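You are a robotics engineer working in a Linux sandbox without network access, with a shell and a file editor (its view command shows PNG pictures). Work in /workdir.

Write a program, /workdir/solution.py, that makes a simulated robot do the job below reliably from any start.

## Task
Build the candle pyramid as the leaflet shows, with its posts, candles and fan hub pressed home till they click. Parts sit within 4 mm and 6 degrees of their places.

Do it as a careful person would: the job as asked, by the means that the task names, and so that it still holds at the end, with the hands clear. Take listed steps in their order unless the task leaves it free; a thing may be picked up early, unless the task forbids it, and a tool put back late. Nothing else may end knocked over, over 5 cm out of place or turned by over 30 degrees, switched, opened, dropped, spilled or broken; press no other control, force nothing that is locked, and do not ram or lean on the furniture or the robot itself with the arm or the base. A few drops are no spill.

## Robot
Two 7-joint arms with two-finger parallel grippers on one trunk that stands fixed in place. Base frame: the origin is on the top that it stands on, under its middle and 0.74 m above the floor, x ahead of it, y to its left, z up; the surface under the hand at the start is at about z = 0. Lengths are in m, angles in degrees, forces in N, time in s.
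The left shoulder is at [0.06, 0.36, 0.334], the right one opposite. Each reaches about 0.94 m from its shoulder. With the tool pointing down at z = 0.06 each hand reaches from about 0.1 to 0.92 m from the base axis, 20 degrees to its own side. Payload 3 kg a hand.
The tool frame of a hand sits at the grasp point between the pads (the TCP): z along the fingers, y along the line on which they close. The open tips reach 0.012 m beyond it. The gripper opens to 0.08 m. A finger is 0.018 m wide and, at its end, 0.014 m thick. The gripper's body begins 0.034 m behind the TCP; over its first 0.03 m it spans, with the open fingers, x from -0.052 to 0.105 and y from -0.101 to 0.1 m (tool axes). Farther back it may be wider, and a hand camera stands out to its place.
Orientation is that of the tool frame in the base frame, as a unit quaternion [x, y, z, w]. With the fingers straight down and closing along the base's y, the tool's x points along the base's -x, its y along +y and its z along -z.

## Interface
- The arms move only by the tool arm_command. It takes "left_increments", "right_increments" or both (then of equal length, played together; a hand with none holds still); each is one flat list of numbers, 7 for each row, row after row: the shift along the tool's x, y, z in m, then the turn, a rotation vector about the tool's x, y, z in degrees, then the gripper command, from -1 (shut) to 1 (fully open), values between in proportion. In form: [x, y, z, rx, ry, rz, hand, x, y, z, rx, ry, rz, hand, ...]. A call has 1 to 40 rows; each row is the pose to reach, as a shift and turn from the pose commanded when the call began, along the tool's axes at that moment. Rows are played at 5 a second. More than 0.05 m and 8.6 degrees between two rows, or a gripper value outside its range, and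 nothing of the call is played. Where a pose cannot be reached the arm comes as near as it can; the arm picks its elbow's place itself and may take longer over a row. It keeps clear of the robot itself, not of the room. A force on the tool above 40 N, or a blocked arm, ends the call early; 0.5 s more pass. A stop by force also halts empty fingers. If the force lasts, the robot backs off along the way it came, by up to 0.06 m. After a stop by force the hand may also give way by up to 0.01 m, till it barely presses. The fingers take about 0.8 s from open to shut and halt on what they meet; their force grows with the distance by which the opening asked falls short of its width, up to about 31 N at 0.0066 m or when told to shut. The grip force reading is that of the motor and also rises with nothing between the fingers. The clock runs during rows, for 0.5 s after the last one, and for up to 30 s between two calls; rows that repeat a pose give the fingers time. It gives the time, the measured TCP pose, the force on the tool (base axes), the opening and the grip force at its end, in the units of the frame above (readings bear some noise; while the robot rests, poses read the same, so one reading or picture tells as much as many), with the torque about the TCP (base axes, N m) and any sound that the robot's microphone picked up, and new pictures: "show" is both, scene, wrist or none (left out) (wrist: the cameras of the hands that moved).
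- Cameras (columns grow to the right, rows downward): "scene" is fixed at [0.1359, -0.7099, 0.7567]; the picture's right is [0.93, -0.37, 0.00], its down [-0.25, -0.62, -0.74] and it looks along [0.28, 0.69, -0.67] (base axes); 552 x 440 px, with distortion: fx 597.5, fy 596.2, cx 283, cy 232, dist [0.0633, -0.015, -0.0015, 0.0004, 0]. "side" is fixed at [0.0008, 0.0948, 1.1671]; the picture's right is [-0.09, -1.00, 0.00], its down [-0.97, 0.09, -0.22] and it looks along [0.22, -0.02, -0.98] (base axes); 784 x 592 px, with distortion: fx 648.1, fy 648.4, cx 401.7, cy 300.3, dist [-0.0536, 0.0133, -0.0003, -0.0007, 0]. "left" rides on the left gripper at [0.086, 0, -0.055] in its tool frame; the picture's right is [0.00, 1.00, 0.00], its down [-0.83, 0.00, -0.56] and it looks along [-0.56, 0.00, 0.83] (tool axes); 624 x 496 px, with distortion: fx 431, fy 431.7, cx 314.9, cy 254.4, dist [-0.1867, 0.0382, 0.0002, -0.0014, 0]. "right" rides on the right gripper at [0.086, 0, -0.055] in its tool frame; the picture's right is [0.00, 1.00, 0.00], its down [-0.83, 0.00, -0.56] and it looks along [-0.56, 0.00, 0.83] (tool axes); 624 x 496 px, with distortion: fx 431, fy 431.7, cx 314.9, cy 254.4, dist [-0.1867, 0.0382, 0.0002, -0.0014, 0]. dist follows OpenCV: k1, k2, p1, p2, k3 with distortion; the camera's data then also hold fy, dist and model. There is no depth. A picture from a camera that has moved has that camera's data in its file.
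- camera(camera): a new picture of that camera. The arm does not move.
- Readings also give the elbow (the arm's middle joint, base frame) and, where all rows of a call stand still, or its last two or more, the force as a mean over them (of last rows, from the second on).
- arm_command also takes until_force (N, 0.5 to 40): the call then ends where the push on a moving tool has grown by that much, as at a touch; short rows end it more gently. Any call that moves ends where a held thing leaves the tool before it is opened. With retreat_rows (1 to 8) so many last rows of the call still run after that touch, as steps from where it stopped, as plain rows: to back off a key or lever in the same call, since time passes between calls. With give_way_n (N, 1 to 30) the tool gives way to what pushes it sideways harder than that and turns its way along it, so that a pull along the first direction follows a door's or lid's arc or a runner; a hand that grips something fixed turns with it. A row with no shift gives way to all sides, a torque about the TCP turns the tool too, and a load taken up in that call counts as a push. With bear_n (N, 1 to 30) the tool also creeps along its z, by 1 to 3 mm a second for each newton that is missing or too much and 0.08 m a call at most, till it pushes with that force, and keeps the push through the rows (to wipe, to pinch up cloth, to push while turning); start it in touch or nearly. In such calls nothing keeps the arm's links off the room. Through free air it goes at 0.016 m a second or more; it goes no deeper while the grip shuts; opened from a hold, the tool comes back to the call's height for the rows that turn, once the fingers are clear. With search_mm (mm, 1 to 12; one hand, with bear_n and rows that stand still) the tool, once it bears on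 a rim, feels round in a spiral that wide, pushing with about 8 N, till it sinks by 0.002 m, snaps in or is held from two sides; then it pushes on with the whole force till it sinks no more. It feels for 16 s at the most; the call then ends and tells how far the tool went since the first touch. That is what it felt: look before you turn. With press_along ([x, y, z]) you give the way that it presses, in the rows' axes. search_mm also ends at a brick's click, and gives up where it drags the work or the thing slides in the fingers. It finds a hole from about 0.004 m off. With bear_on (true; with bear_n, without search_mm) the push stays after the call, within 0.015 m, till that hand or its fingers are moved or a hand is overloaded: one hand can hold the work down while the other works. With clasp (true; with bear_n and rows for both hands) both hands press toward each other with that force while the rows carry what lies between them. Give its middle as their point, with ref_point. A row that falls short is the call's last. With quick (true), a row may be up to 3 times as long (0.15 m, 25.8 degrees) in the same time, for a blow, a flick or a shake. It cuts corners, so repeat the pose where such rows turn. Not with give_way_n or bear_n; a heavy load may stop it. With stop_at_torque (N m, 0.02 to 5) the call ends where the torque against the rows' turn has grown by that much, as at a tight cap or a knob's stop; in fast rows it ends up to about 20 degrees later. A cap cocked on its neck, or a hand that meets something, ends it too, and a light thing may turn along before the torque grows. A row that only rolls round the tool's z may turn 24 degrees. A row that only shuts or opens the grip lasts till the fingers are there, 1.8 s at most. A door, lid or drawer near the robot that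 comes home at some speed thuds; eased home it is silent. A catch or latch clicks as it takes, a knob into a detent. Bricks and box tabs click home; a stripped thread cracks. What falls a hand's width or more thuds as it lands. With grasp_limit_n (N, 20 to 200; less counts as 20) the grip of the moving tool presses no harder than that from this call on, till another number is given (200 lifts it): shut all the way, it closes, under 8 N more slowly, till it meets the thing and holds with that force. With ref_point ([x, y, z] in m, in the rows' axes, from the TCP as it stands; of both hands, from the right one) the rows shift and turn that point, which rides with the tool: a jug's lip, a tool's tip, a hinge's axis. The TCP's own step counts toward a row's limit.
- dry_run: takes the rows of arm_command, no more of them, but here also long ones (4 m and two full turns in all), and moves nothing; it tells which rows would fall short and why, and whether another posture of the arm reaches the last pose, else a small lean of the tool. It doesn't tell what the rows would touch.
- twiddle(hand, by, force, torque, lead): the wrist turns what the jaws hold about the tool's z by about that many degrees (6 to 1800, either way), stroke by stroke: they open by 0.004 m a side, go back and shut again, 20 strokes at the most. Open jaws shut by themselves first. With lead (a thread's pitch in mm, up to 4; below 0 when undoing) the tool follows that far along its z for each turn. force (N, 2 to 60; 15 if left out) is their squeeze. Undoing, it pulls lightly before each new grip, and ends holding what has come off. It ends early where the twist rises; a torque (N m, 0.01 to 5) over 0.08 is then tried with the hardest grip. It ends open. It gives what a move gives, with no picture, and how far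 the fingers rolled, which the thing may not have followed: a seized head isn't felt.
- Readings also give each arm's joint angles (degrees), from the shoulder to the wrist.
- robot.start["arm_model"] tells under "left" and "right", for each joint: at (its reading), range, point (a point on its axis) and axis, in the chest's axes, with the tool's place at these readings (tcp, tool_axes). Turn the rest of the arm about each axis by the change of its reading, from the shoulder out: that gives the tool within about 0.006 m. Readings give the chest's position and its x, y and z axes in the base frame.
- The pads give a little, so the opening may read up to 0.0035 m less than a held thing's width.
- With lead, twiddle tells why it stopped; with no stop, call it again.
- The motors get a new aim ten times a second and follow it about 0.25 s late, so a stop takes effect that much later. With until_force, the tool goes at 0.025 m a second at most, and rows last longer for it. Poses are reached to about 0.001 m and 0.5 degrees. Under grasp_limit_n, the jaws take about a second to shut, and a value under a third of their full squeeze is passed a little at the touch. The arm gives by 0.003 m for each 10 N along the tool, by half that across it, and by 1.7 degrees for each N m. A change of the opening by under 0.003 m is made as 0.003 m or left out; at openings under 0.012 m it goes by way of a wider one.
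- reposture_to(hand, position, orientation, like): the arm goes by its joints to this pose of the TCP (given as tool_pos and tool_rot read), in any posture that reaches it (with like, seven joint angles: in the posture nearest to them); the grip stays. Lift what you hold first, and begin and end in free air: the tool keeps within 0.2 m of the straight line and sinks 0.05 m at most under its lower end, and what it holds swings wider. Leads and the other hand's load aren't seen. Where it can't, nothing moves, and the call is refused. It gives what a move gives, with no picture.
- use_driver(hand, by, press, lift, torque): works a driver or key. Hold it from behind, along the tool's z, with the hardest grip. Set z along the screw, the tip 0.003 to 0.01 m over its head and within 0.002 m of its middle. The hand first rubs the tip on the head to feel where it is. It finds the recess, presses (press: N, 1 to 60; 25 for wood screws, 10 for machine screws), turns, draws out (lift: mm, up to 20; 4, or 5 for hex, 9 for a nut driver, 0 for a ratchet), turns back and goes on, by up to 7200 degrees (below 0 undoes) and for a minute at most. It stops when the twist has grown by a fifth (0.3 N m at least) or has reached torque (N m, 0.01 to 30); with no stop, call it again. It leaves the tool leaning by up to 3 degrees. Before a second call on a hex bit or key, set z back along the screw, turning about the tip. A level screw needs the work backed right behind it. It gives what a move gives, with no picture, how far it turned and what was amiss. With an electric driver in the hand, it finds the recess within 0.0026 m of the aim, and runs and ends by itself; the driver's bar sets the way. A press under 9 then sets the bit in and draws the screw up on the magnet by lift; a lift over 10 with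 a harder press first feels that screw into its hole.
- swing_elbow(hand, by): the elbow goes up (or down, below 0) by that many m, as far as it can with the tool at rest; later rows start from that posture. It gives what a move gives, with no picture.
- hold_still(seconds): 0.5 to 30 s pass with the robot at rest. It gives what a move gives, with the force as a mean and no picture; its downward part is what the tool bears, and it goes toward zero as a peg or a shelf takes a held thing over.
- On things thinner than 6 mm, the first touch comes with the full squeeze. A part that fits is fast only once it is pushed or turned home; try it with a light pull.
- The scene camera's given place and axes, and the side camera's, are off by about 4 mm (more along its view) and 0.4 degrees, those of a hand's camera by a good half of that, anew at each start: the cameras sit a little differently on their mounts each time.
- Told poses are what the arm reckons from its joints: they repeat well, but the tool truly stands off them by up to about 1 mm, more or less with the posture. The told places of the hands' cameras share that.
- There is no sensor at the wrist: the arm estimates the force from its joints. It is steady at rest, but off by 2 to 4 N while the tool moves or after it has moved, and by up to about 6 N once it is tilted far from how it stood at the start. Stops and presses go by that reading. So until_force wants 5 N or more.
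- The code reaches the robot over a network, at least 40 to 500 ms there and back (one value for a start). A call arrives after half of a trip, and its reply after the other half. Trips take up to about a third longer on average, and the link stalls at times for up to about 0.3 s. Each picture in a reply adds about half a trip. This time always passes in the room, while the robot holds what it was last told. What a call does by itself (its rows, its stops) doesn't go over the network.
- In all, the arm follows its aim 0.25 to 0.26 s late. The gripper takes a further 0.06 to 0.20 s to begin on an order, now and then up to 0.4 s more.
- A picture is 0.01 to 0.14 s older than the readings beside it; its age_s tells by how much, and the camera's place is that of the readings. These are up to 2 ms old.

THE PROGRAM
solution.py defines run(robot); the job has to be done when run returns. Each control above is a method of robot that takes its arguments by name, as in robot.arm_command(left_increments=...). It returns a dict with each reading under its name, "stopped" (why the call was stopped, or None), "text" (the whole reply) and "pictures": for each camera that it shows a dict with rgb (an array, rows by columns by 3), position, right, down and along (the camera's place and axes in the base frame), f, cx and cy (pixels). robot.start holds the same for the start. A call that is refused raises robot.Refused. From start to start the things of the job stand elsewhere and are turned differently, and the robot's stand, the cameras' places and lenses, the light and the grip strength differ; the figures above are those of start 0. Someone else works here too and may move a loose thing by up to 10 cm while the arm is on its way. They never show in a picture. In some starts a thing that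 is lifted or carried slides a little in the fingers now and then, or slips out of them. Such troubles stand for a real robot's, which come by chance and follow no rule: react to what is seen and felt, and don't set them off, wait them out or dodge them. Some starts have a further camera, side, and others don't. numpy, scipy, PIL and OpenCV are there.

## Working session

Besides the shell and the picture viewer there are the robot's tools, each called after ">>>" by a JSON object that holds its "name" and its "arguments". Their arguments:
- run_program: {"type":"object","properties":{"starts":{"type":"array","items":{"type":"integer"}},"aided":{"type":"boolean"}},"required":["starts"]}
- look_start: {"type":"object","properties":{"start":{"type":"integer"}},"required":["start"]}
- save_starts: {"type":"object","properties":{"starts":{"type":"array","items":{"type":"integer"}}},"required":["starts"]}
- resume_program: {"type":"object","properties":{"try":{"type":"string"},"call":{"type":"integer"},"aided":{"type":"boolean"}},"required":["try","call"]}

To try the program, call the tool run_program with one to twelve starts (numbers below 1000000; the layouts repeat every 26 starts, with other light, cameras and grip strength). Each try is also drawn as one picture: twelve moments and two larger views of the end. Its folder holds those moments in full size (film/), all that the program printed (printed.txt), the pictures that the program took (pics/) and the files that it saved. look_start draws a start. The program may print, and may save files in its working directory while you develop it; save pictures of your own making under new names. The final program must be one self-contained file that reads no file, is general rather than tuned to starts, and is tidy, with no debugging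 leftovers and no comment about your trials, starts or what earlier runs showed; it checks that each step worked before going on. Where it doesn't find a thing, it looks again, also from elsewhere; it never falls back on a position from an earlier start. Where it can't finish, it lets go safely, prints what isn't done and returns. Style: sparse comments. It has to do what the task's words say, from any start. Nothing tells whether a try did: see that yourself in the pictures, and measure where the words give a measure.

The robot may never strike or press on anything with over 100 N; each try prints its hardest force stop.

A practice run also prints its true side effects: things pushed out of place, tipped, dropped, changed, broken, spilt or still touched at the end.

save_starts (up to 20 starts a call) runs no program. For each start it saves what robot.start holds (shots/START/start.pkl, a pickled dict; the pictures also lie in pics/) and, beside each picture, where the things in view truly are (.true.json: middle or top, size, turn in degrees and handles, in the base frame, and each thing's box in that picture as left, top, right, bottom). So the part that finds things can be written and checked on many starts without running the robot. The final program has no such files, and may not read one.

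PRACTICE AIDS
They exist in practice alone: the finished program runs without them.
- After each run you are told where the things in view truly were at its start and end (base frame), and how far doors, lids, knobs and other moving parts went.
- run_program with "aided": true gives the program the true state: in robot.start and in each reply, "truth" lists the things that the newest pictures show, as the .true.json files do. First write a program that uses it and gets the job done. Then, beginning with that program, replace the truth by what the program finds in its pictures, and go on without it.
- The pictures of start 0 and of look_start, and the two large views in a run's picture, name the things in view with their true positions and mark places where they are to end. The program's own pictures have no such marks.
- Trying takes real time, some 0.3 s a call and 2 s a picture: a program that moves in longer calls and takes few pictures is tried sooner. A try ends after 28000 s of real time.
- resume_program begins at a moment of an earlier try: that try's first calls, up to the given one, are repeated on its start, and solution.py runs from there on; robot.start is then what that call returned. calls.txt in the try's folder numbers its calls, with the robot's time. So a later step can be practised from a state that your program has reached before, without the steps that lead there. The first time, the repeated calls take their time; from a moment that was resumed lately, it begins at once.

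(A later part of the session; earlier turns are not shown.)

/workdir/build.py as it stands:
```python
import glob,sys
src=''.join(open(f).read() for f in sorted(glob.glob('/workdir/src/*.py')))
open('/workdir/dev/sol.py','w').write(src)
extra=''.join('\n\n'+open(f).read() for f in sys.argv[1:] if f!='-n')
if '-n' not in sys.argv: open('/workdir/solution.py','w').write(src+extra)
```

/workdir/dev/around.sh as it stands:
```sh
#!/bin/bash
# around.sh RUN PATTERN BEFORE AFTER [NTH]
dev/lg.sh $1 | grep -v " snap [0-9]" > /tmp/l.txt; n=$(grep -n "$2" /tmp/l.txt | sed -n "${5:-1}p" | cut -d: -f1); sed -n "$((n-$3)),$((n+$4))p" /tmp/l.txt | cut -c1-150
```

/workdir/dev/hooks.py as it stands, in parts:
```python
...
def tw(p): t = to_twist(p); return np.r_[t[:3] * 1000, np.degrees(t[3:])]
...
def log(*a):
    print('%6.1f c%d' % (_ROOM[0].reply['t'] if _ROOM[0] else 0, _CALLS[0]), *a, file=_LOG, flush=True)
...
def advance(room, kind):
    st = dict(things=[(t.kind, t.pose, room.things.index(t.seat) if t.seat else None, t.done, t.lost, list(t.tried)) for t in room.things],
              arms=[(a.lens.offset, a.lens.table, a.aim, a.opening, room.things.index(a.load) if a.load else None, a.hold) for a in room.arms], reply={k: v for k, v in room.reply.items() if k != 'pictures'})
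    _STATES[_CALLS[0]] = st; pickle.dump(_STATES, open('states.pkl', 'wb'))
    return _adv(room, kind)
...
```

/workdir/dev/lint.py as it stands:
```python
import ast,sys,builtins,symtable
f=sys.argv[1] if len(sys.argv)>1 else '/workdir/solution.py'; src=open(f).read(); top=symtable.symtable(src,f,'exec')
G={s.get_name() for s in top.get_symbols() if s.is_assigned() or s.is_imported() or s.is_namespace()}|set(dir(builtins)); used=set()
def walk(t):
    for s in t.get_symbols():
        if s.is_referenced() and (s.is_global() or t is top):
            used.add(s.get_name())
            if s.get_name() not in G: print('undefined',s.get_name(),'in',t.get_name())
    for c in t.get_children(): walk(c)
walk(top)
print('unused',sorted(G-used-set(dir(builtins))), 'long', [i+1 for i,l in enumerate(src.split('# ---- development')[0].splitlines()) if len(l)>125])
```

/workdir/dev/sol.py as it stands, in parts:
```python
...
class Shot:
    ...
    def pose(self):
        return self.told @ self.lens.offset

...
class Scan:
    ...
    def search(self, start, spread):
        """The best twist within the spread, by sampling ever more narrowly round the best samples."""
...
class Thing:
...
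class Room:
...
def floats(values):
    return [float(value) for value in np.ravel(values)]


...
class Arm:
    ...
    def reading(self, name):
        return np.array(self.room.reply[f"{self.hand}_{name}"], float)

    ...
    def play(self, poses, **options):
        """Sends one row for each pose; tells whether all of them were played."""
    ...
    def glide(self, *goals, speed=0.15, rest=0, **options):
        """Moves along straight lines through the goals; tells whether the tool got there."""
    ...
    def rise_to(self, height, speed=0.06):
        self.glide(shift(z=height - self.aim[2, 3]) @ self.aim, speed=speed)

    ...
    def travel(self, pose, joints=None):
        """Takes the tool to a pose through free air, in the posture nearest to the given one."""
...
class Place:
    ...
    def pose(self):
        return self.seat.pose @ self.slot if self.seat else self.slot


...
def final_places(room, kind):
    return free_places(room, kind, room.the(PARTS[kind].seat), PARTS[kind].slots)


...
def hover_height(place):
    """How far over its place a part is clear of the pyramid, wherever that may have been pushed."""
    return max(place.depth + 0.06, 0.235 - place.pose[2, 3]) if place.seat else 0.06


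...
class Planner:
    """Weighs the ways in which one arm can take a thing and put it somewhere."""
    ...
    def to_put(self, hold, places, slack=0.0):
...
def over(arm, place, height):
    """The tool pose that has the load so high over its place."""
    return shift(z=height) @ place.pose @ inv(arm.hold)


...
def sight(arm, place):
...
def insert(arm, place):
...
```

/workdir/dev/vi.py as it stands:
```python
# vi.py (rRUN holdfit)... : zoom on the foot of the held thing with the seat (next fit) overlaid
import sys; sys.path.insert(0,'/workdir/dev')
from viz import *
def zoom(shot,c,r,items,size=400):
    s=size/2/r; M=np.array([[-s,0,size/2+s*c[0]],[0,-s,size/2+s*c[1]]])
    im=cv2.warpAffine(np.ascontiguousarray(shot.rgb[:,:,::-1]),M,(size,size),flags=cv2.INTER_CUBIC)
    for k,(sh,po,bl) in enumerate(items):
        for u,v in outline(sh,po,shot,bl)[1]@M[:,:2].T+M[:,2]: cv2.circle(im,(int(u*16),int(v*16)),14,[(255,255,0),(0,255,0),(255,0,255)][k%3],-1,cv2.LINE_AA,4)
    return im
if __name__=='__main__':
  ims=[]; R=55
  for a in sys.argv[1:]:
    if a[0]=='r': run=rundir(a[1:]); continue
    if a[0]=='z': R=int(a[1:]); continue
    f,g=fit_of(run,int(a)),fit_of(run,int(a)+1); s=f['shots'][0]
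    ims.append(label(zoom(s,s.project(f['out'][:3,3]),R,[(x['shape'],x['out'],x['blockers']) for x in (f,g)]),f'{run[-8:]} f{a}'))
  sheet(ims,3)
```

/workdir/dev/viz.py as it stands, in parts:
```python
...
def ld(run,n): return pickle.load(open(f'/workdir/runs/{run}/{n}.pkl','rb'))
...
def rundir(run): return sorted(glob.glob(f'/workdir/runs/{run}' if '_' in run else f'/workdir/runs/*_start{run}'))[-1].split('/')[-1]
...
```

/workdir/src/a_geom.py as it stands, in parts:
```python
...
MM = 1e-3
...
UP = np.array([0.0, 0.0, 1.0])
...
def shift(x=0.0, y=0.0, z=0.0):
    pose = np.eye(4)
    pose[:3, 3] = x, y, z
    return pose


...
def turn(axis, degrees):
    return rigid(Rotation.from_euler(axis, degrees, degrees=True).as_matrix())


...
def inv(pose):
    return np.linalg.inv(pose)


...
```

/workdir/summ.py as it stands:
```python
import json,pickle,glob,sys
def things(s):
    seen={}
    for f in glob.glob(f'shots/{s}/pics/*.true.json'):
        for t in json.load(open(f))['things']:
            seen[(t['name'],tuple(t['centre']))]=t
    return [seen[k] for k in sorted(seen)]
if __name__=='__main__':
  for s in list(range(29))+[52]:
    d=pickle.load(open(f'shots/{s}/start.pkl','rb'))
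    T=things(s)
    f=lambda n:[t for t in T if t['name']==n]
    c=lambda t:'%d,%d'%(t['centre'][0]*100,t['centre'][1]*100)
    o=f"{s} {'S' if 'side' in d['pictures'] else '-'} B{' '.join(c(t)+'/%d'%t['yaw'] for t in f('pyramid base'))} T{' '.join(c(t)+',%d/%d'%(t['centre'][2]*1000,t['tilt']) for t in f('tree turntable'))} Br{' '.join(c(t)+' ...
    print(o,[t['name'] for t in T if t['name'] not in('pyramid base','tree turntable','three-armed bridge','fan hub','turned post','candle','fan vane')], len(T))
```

View /workdir/v/m.png

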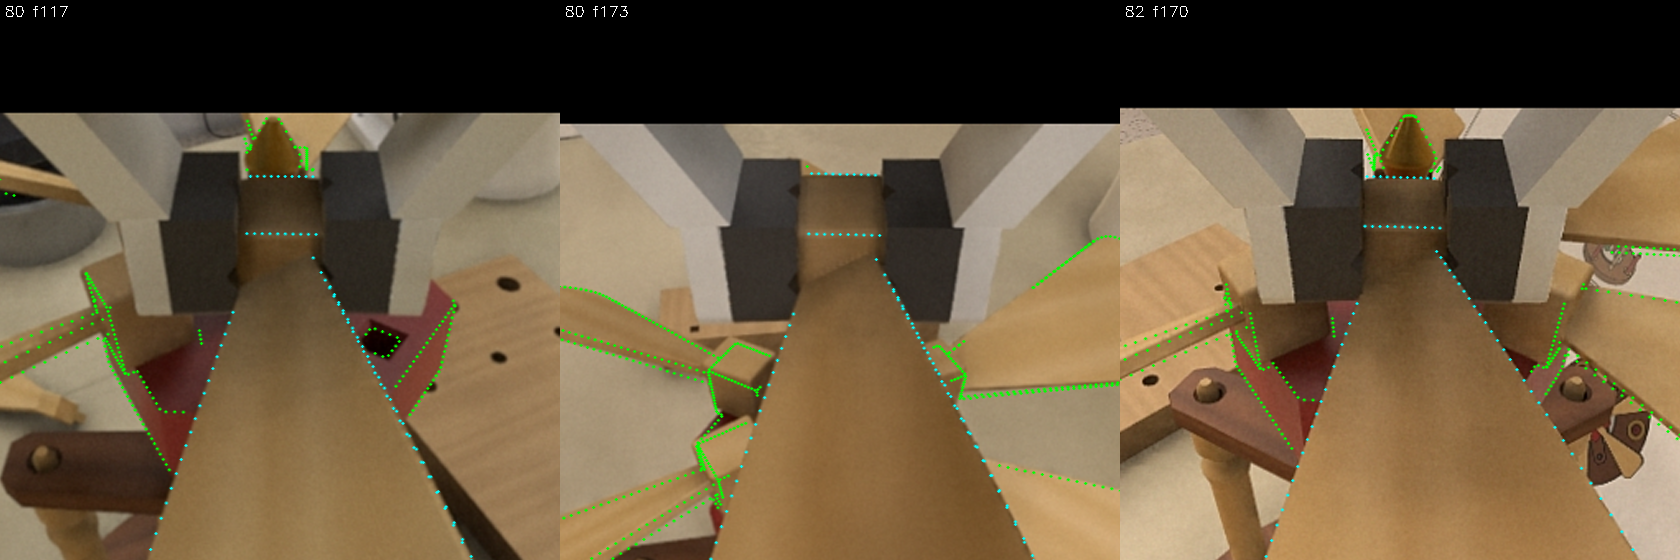

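```bash
cd /workdir
cat > dev/mkres.py <<'EOF'
# mkres.py RUN CALL : writes dev/res.py with the room state at the last advance() before my call number CALL
import sys,base64; sys.path.insert(0,'/workdir/dev')
from viz import *
run=rundir(sys.argv[1]); S=ld(run,'states'); c=max(k for k in S if k<=int(sys.argv[2])); st=S[c]
ref=sum(1 for l in open(f'/workdir/runs/{run}/log.txt') if 'REFUSED' in l and int(l.split()[1][1:])<=c)
f,b=ld(run,'fence'); blob=base64.b64encode(pickle.dumps((st['things'],st['arms'],f.astype('f4'),b))).decode()
open('/workdir/dev/res.py','w').write(f'''
import base64
def survey(room):
    things, arms, room.fence, room.bare = pickle.loads(base64.b64decode("{blob}"))
    room.floor = 0; room.things = [Thing(k, p, None, d, l, tr) for k, p, s, d, l, tr in things]
    for t, row in zip(room.things, things): t.seat = None if row[2] is None else room.things[row[2]]
    for a, (off, tab, aim, op, load, hold) in zip(room.arms, arms):
        a.lens.offset, a.lens.table, a.aim, a.opening, a.hold = off, tab, aim, op, hold; a.load = None if load is None else room.things[load]; a.anchor = hold; a.budget = 9
    pickle.dump((room.fence, room.bare), open('fence.pkl', 'wb'))
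''')
print(run,'resume at call',c-ref,'t',st['reply']['t'],open(f'/workdir/runs/{run}/calls.txt').read().splitlines()[c-ref-1])
EOF
python dev/mkres.py 82 211
cat > dev/x1.py <<'EOF'
def off(arm, place): return tw(inv(place.pose) @ arm.measured @ arm.hold)[:3]
def run(robot):
    room = Room(robot); survey(room); arm = next(a for a in room.arms if a.load)
    choice = Planner(arm, arm.load).to_put(arm.hold, final_places(room, 'candle'), 2.5 * MM); place = choice.place
    arm.travel(over(arm, place, hover_height(place)), choice.joints); sight(arm, place)
    arm.glide(over(arm, place, 0.019), speed=0.06); sight(arm, place)
    print('tool x in place', (inv(place.pose) @ arm.aim)[:3, 0])
    for ax in (0, 1):
        for d in (0, 0.7, -0.7, 1.4, -1.4, 2.1, -2.1, 2.8, -2.8):
            o = np.zeros(3); o[ax] = d * MM; aside = shift(*place.pose[:3, :3] @ o)
            arm.glide(aside @ over(arm, place, 0.016), rest=2); a = off(arm, place)
            arm.glide(aside @ over(arm, place, 0.005), speed=0.006, until_force=7)
            print(ax, d, 'before', a, 'after', off(arm, place), arm.reading('force'), bool(room.reply['stopped']))
            arm.rise_to(over(arm, place, 0.017)[2, 3])
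    for d in ((3, 0), (-3, 0), (0, 3), (0, -3)):
        sight(arm, place); aside = shift(*place.pose[:3, :2] @ d * MM)
        arm.glide(aside @ over(arm, place, 0.014), rest=2); t = room.reply['t']
        arm.play([arm.aim] * 5, bear_n=7, search_mm=4, press_along=floats(-arm.aim[2, :3]))
        print('search', d, off(arm, place), arm.reading('force'), room.reply['t'] - t, room.reply['stopped'], room.reply['text'][-250:])
        if arm.clicked: break
        arm.aim = arm.measured; arm.rise_to(over(arm, place, 0.019)[2, 3]); print(off(arm, place))
EOF
python build.py dev/hooks.py dev/res.py dev/x1.py; python dev/lint.py
```

```text
020_start82 resume at call 211 t 486.6 211 486.8 s camera
unused ['_NAMES', 'traceback'] long [1314]
```

>>> {"name": "resume_program", "arguments": {"try": "020_start82", "call": 211}}

```text
start 82: the program ran to its end; ended at 597 s after 65 calls; force stops 0; side effects: cp candle1 is still touched; picture: runs/021_start82/film.png
truly, at the start (base frame, m): pyramid base middle [0.448, 0.076, 0.011], turned 90.0 degrees; tree turntable middle [0.755, -0.098, 0.1], turned -72.0 degrees; three-armed bridge middle [0.53, -0.409, 0.011], turned -16.0 degrees; fan vane middle [0.669, 0.266, 0.008], turned -59.0 degrees; fan vane middle [0.418, 0.471, 0.008], turned 172.0 degrees; fan vane middle [0.341, 0.405, 0.008], turned -94.0 degrees; fan vane middle [0.624, 0.405, 0.008], turned 5.0 degrees; fan vane middle [0.451, 0.267, 0.008], turned 0.0 degrees; fan vane middle [0.292, 0.299, 0.008], turned 162.0 degrees; turned post middle [0.494, -0.25, 0.085], turned 101.0 degrees; turned post middle [0.484, -0.201, 0.085], turned 101.0 degrees; turned post middle [0.474, -0.152, 0.085], turned 101.0 degrees; candle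 middle [0.543, -0.24, 0.049], turned 101.0 degrees; candle middle [0.533, -0.191, 0.049], turned 101.0 degrees; candle middle [0.523, -0.142, 0.049], turned 101.0 degrees; fan hub middle [0.718, 0.056, 0.027], turned -78.0 degrees
truly, at the end (base frame, m): pyramid base middle [0.445, 0.075, 0.011], turned 88.0 degrees; tree turntable middle [0.445, 0.075, 0.104], turned -32.0 degrees; three-armed bridge middle [0.431, 0.075, 0.158], turned 88.0 degrees; fan vane middle [0.669, 0.266, 0.008], turned -59.0 degrees; fan vane middle [0.418, 0.471, 0.008], turned 172.0 degrees; fan vane middle [0.341, 0.405, 0.008], turned -94.0 degrees; fan vane middle [0.624, 0.405, 0.008], turned 5.0 degrees; fan vane middle [0.451, 0.267, 0.008], turned 0.0 degrees; fan vane middle [0.292, 0.299, 0.008], turned 162.0 degrees; turned post middle [0.473, 0.022, 0.085], turned 88.0 degrees; turned post middle [0.476, 0.126, 0.085], turned 28.0 degrees; turned post middle [0.385, 0.077, 0.085], turned -32.0 degrees; candle middle [0.527, 0.072, 0.049], turned -122.0 degrees; candle middle [0.401, 0.005, 0.049], turned 27.0 degrees; candle middle [0.406, 0.147, 0.049], turned 118.0 degrees; fan hub middle [0.718, 0.056, 0.027], turned -78.0 degrees
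tool x in place [-0.8 -0.5 -0.3]
0 0 before [ 0.7  0.3 16.2] after [-0.1 -0.1 12.3] [ 0.  -1.2  3. ] True
0 0.7 before [ 1.   0.3 16. ] after [ 0.8  0.3 12.6] [0.8 0.  1.9] True
0 -0.7 before [ 0.  -0.3 16.3] after [-0.9  0.  11.5] [ 0.1 -0.1  1.5] True
0 1.4 before [ 0.9 -0.4 16.1] after [ 1.  -0.6 13. ] [-0.3 -0.1  1.9] True
0 -1.4 before [-0.8  0.4 15.7] after [-1.1  0.2  4.9] [ 1.  -1.2  2.9] False
0 2.1 before [ 2.   0.1 15.5] after [ 3.   0.4 12.8] [-0.1 -0.7  1.8] True
0 -2.1 before [-2.6 -0.4 16. ] after [-2.  -0.4  4.9] [1.2 0.7 1.9] False
0 2.8 before [ 2.2 -0.3 16.4] after [ 2.1 -0.6 12.9] [ 1.2 -0.9  2.1] True
0 -2.8 before [-2.3  0.3 16.1] after [-2.5  0.3  4.8] [ 0.6 -0.1  2.3] False
1 0 before [-0.2 -0.1 15.5] after [-0.3 -0.2 12.6] [ 0.4 -0.8  3.1] True
1 0.7 before [ 0.5  0.9 16. ] after [ 0.2  0.5 12.8] [-0.5 -0.2  2.9] True
1 -0.7 before [ 0.9  0.1 16.1] after [ 0.9 -0.7 12.8] [-0.1  0.2  3.3] True
1 1.4 before [-0.3  2.  16.1] after [-0.3  1.8 12.7] [ 0.1 -0.8  0.5] True
1 -1.4 before [-0.3 -1.3 16.2] after [-1.  -0.4 11.8] [0.  0.7 1.8] True
1 2.1 before [ 0.6  1.2 16. ] after [ 0.5  1.2 12.7] [-0.2 -0.3  3.9] True
1 -2.1 before [-0.1 -2.  16.4] after [-0.2 -2.  12.8] [0.6 1.1 2.5] True
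1 2.8 before [ 0.   2.8 16.3] after [-0.1  2.4 13. ] [-0.5 -0.1  3.3] True
1 -2.8 before [ 0.3 -2.9 15.4] after [ 0.2 -2.9 12.8] [0.  0.3 2.1] True
search (3, 0) [-0.5  1.3  2.1] [-2.  -0.7  4. ] 5.7000000000000455 stopped in row 5 (right hand): it sank and bears again, or is held from two sides; the commanded pose is now the measured one -0.0008, -0.0107]
chest position: [-0.0001, -0.0001, 0.3338]
chest axes: [[1.0, 0.0, 0.0], [0.0, 1.0, 0.0], [0.0, 0.0, 1.0]]
stopped in row 5 (right hand): it sank and bears again, or is held from two sides; the commanded pose is now the measured one
[-0.5  0.7 18.7]
search (-3, 0) [-6.4  2.4  0.3] [ 0.5 -1.3  2.1] 14.800000000000068 stopped in row 5 (right hand): it sank and bears again, or is held from two sides; the commanded pose is now the measured one 0016]
chest position: [-0.0001, -0.0001, 0.3338]
chest axes: [[1.0, 0.0, 0.0], [0.0, 1.0, 0.0], [0.0, 0.0, 1.0]]
heard: snap
stopped in row 5 (right hand): it sank and bears again, or is held from two sides; the commanded pose is now the measured one
```

```bash
cd /workdir && cat > dev/offs.py <<'EOF'
import sys,re; sys.path.insert(0,'/workdir/dev')
from viz import *
import collections
R=collections.defaultdict(list)
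for d in sorted(sum((glob.glob(f'/workdir/runs/{p}_*') for p in sys.argv[1:]),[])):
    run=d.split('/')[-1]; F=ld(run,'fits'); cur=None
    for l in open(d+'/log.txt'):
        A=[np.array(x.split(),float) for x in re.findall(r'\[([-\d. ]+)\]',l)]
        if 'TAKE' in l: n=0
        if 'PUT' in l: kind=l.split()[4]; yaw=A[1][0]
        m=re.search(r'f(\d+) hold',l)
        if m: k=int(m[1]); pad=A[-1]; pitch=float(l.split('pitch')[1].split()[0])
        if ' off ' in l:
            n+=1
            if A[0][2]<6 and (run,k)!=cur:
                cur=run,k; T=F[k]['frame']; o=turn('z',yaw)[:3,:3]@A[0][:3]; y=T[:3,1]; x=np.cross(UP,y)
                R[kind].append((o@x,o@y,A[0][2],n,*pad,pitch,T[:3,0]@F[k]['out'][:3,0]))
for k,v in R.items():
    v=np.array(v)
    for name,m in ((k,v[:,8]>0),(k+'r',v[:,8]<0)) if k=='vane' else ((k,abs(v[:,7])<8),(k+'+',v[:,7]>8),(k+'-',v[:,7]<-8)):
        if m.any(): print('%-11s n=%2d'%(name,m.sum()),'off',v[m,:3].mean(0),v[m,:2].std(0),'first try',(v[m,3]==1).sum(),'pad',v[m,4:8].mean(0),v[m,4:8].std(0))
EOF
python dev/offs.py 015 017 020
```

```text
turntable   n=14 off [-0.13  0.11 -0.5 ] [0.47 0.43] first try 13 pad [ 0.56  0.04  3.13 -0.18] [0.69 0.15 0.4  0.23]
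turntable+  n= 2 off [-0.12 -0.1  -0.95] [0.08 0.24] first try 1 pad [-1.45 -0.1   4.65 15.15] [0.05 0.   0.45 0.05]
post        n=43 off [-0.03 -0.    1.44] [0.49 0.51] first try 43 pad [-0.17 -0.03  3.42  0.11] [0.78 0.23 0.77 0.25]
post+       n= 4 off [ 0.38 -0.23  1.68] [0.62 0.29] first try 4 pad [-0.6  -0.2   3.75 22.88] [0.57 0.12 0.84 7.68]
post-       n= 1 off [-0.78 -0.37  2.2 ] [0. 0.] first try 1 pad [ -0.3  -0.4   3.9 -30. ] [0. 0. 0. 0.]
bridge      n= 8 off [-0.03 -0.03  0.12] [0.33 0.33] first try 8 pad [-0.11 -0.14  3.26  0.49] [0.6  0.35 0.32 0.3 ]
bridge+     n= 1 off [ 0.66  0.55 -0.1 ] [0. 0.] first try 1 pad [-0.6  0.1  3.3 15. ] [0. 0. 0. 0.]
bridge-     n= 5 off [ 0.15  0.14 -0.4 ] [0.37 0.14] first try 5 pad [ -0.7    0.06   5.14 -29.18] [ 1.04  0.12  1.64 13.11]
candle      n=23 off [ 0.3  -0.    1.69] [0.51 0.32] first try 18 pad [-0.28 -0.03  3.71  0.83] [0.87 0.25 1.92 0.56]
candle+     n=13 off [ 0.45 -0.05  1.6 ] [0.69 0.4 ] first try 9 pad [-1.16 -0.06  3.58 16.63] [0.62 0.3  0.73 1.03]
candle-     n= 6 off [-0.2   0.13  2.3 ] [0.53 0.21] first try 3 pad [  0.7   -0.12   2.9  -53.72] [1.39 0.17 1.83 6.51]
hub         n= 9 off [-0.41 -0.1   1.79] [0.38 0.36] first try 9 pad [0.01 0.12 3.42 0.1 ] [0.57 0.24 0.56 0.07]
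hub+        n= 1 off [-0.19 -0.13  1.6 ] [0. 0.] first try 1 pad [-1.7 -0.1  5.  15. ] [0. 0. 0. 0.]
vane        n=43 off [ 0.   -0.04  0.95] [0.55 0.62] first try 36 pad [ 0.48 -0.15  2.14  0.45] [0.95 0.31 1.56 7.1 ]
vaner       n= 7 off [-0.27 -0.05  0.97] [0.49 0.35] first try 7 pad [-1.13  0.06  4.67 -9.03] [ 2.12  0.09  1.71 20.21]
```

```bash
cd /workdir && wc -l src/*.py && ls runs | tail -30
```

```text
  198 src/a_geom.py
  107 src/b_shapes.py
  256 src/c_vision.py
   76 src/d_search.py
  107 src/e_chain.py
  117 src/f_room.py
  197 src/g_arm.py
  136 src/h_survey.py
  207 src/i_plan.py
  128 src/j_see.py
  197 src/k_work.py
 1726 total
011_start27
011_start56
012_start27
012_start8
013_start27
013_start8
014_start27
015_start53
015_start54
015_start57
015_start63
015_start68
015_start72
016_start78
016_start80
016_start87
016_start88
017_start78
017_start80
017_start87
017_start88
018_start80
019_start80
020_start101
020_start78
020_start80
020_start82
020_start88
020_start94
021_start82
```

```bash
cd /workdir && cat src/k_work.py
```

```text
# ---------------------------------------------------------------- taking and fitting parts

def seize(arm, thing, grasp):
    """Closes the fingers on a part from just in front of it."""
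    tool, approach = thing.pose @ grasp.offered, arm.aim
    arm.glide(tool @ shift(z=-0.035), tool, speed=0.025, until_force=10)
    if apart(arm.measured, tool)[0] > 0.003:
        arm.glide(approach)
        raise thing.missed("was not reached, as the hand met something")
    if abs(arm.grip(0) - grasp.width) > 0.004:
        arm.grip(grasp.opening)
        arm.glide(approach)
        raise thing.missed("was missed by the fingers")
    arm.load, arm.hold = thing, inv(grasp.shut)


def reach_for(thing, choice):
    arm, grasp = choice.arm, choice.grasp
    thing.tried.append(thing.pose @ grasp.offered)
    arm.other.park()
    arm.grip(grasp.opening)
    arm.travel(thing.pose @ grasp.offered @ shift(z=-APPROACH), choice.joints)
    if not still_there(arm.room, thing, arm.snap()):
        raise (thing.seat or thing).missed()
    seize(arm, thing, grasp)


def take(thing, choice):
    arm = choice.arm
    reach_for(thing, choice)
    top = arm.aim[2, 3] + LIFT
    if thing.seat:
        draw_out(arm, thing)
    arm.rise_to(top)
    check_hold(arm, arm.snap())


def draw_out(arm, thing):
    """Eases a part out of its hole, squared up and rocking a little, so that it doesn't wedge."""
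    upright, rise = righted(thing.pose), PARTS[thing.kind].depth + 3
    rocked = [shift(z=height * MM) @ upright @ turn("y", 0.8 * (-1) ** k) @ inv(arm.hold)
              for k, height in enumerate(np.arange(0, rise, 1.5))]
    thing.seat = None
    arm.glide(*rocked, speed=0.006)


def over(arm, place, height):
    """The tool pose that has the load so high over its place."""
    return shift(z=height) @ place.pose @ inv(arm.hold)


def height_over(arm, place):
    return (arm.measured @ arm.hold - place.pose)[2, 3]


def sight(arm, place):
    shot = arm.snap()
    slide, angle = check_hold(arm, shot)
    if slide > 0.004 or angle > 5:
        raise Setback(f"the {arm.load.kind} slid in the fingers")
    if place.seat:
        check_seat(arm.room, place.seat, [shot])


def insert(arm, place):
    part, kind = PARTS[arm.load.kind], arm.load.kind
    for attempt, (x, y) in enumerate([(0, 0), (0, 0), (1.3, 0), (-1.3, 0), (0, 1.3), (0, -1.3)]):
        if not arm.glide(over(arm, place, place.depth + 0.007), speed=0.025, until_force=12):
            raise Setback(f"the {kind} met something on its way down")
        sight(arm, place)
        arm.clicked, aside = False, shift(*arm.aim[:2, :2] @ (x * MM, y * MM))
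        heights = np.linspace(place.depth + 0.005, -0.001, 2 + int(place.depth / 0.008))
        arm.glide(*(aside @ over(arm, place, height) for height in heights), speed=0.01, until_force=9 if attempt else 7)
        if height_over(arm, place) < (0.007 if part.clicks else 0.0025):
            return
    raise Setback(f"the {kind} did not go in")


def press_home(arm):
    for force in (18, 26, 34):
        if not arm.clicked and arm.glide(shift(z=-0.005 - 0.0005 * force) @ arm.aim, speed=0.008, until_force=force):
            arm.rise_to(arm.measured[2, 3])
    return arm.clicked


def let_go(arm):
    thing, width = arm.load, float(arm.reading("gripper_width"))
    thing.pose, arm.load = arm.measured @ arm.hold, None
    arm.grip(width + (0.004 if thing.kind == "vane" else 0.008))
    clear = arm.aim @ shift(z=-0.025)
    arm.glide(clear, shift(z=0.045) @ clear, speed=0.05)


def put(arm, choice):
    thing, place, room = arm.load, choice.place, arm.room
    final = place.seat is room.the(PARTS[thing.kind].seat)
    thing.tried.append(over(arm, place, 0))
    arm.other.park()
    arm.travel(over(arm, place, hover_height(place)), choice.joints)
    top = arm.aim[2, 3]
    try:
        sight(arm, place)
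        arm.glide(over(arm, place, hover_height(place)))
        insert(arm, place)
    except Setback:
        arm.rise_to(top)
        raise
    thing.done = final and (not PARTS[thing.kind].clicks or press_home(arm))
    let_go(arm)
    thing.pose, thing.seat = place.pose, place.seat
    if place.seat:
        check_fitted(room, thing, [arm.snap()])


def deliver(arm):
    """Takes the load to its place or, if it is badly held for that, to where it can be taken anew."""
    planner = Planner(arm, arm.load)
    choice = planner.to_put(arm.hold, final_places(arm.room, arm.load.kind), 2.5 * MM)
    if choice.cost > arm.budget:
        spare = planner.to_put(arm.hold, spare_places(arm.room, arm.load), 2.5 * MM)
        choice = spare if spare.cost + DETOUR < choice.cost else choice
    put(arm, choice) if choice.arm else lay_down(arm)


def lay_down(arm):
    """Lowers the load onto a free spot of the table just as it is held."""
    thing, places = arm.load, table_places(arm.room, arm.load, arm.aim @ arm.hold)
    for height in (0, 0.005, 0.015, 0.03):
        choice = Planner(arm, thing).to_put(arm.hold, [Place(None, shift(z=height) @ place.slot) for place in places])
        if choice.arm:
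            put(arm, choice)
            raise thing.missed("was laid down, since it could not be fitted as it was held")
    raise Setback(f"there is no room to lay the {thing.kind} down")


def fetch(room, kind):
    thing = next_part(room, kind)
    if thing.seat is None and not inspect(room, thing):
        raise thing.missed()
    choice = plan_fetch(room, thing)
    if not choice.arm:
        thing.tried.append(np.eye(4))
        raise Setback(f"no grasp takes the {kind} to its place")
    choice.arm.budget = choice.cost + 1 if choice.place.seat is room.the(PARTS[kind].seat) else 0
    take(thing, choice)


# ---------------------------------------------------------------- the job

PATIENCE = 10  # setbacks in a row after which the job is given up


def still_to_do(room):
    counts = {kind: WANTED[kind] - sum(thing.done and not thing.lost for thing in room.all(kind)) for kind in PARTS}
    return [kind for kind, count in counts.items() for _ in range(count)]


def advance(room, kind):
    lost = [thing for thing in room.things if thing.lost and (thing.kind == kind or thing.kind not in PARTS)]
    laden = [arm for arm in room.arms if arm.load]
    if lost:
        find_again(room, lost[0])
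    elif laden:
        deliver(laden[0])
    else:
        fetch(room, kind)
    if not still_to_do(room):
        review(room)


def build(room):
    setbacks, fewest = 0, np.inf
    while (todo := still_to_do(room)) and setbacks < PATIENCE:
        if len(todo) < fewest:
            setbacks, fewest = 0, len(todo)
        setbacks += not attempt(advance, room, todo[0])


def attempt(step, *arguments):
    try:
        step(*arguments)
    except Setback as setback:
        print(f"Setback: {setback}.")
        return False
    return True


def run(robot):
    room = Room(robot)
    if attempt(survey, room):
        build(room)
    for arm in room.arms * 4:
        attempt(lay_down if arm.load else Arm.park, arm)
    todo = still_to_do(room)
    print(f"Not fitted: {', '.join(todo)}." if todo else "The pyramid is built.")
```

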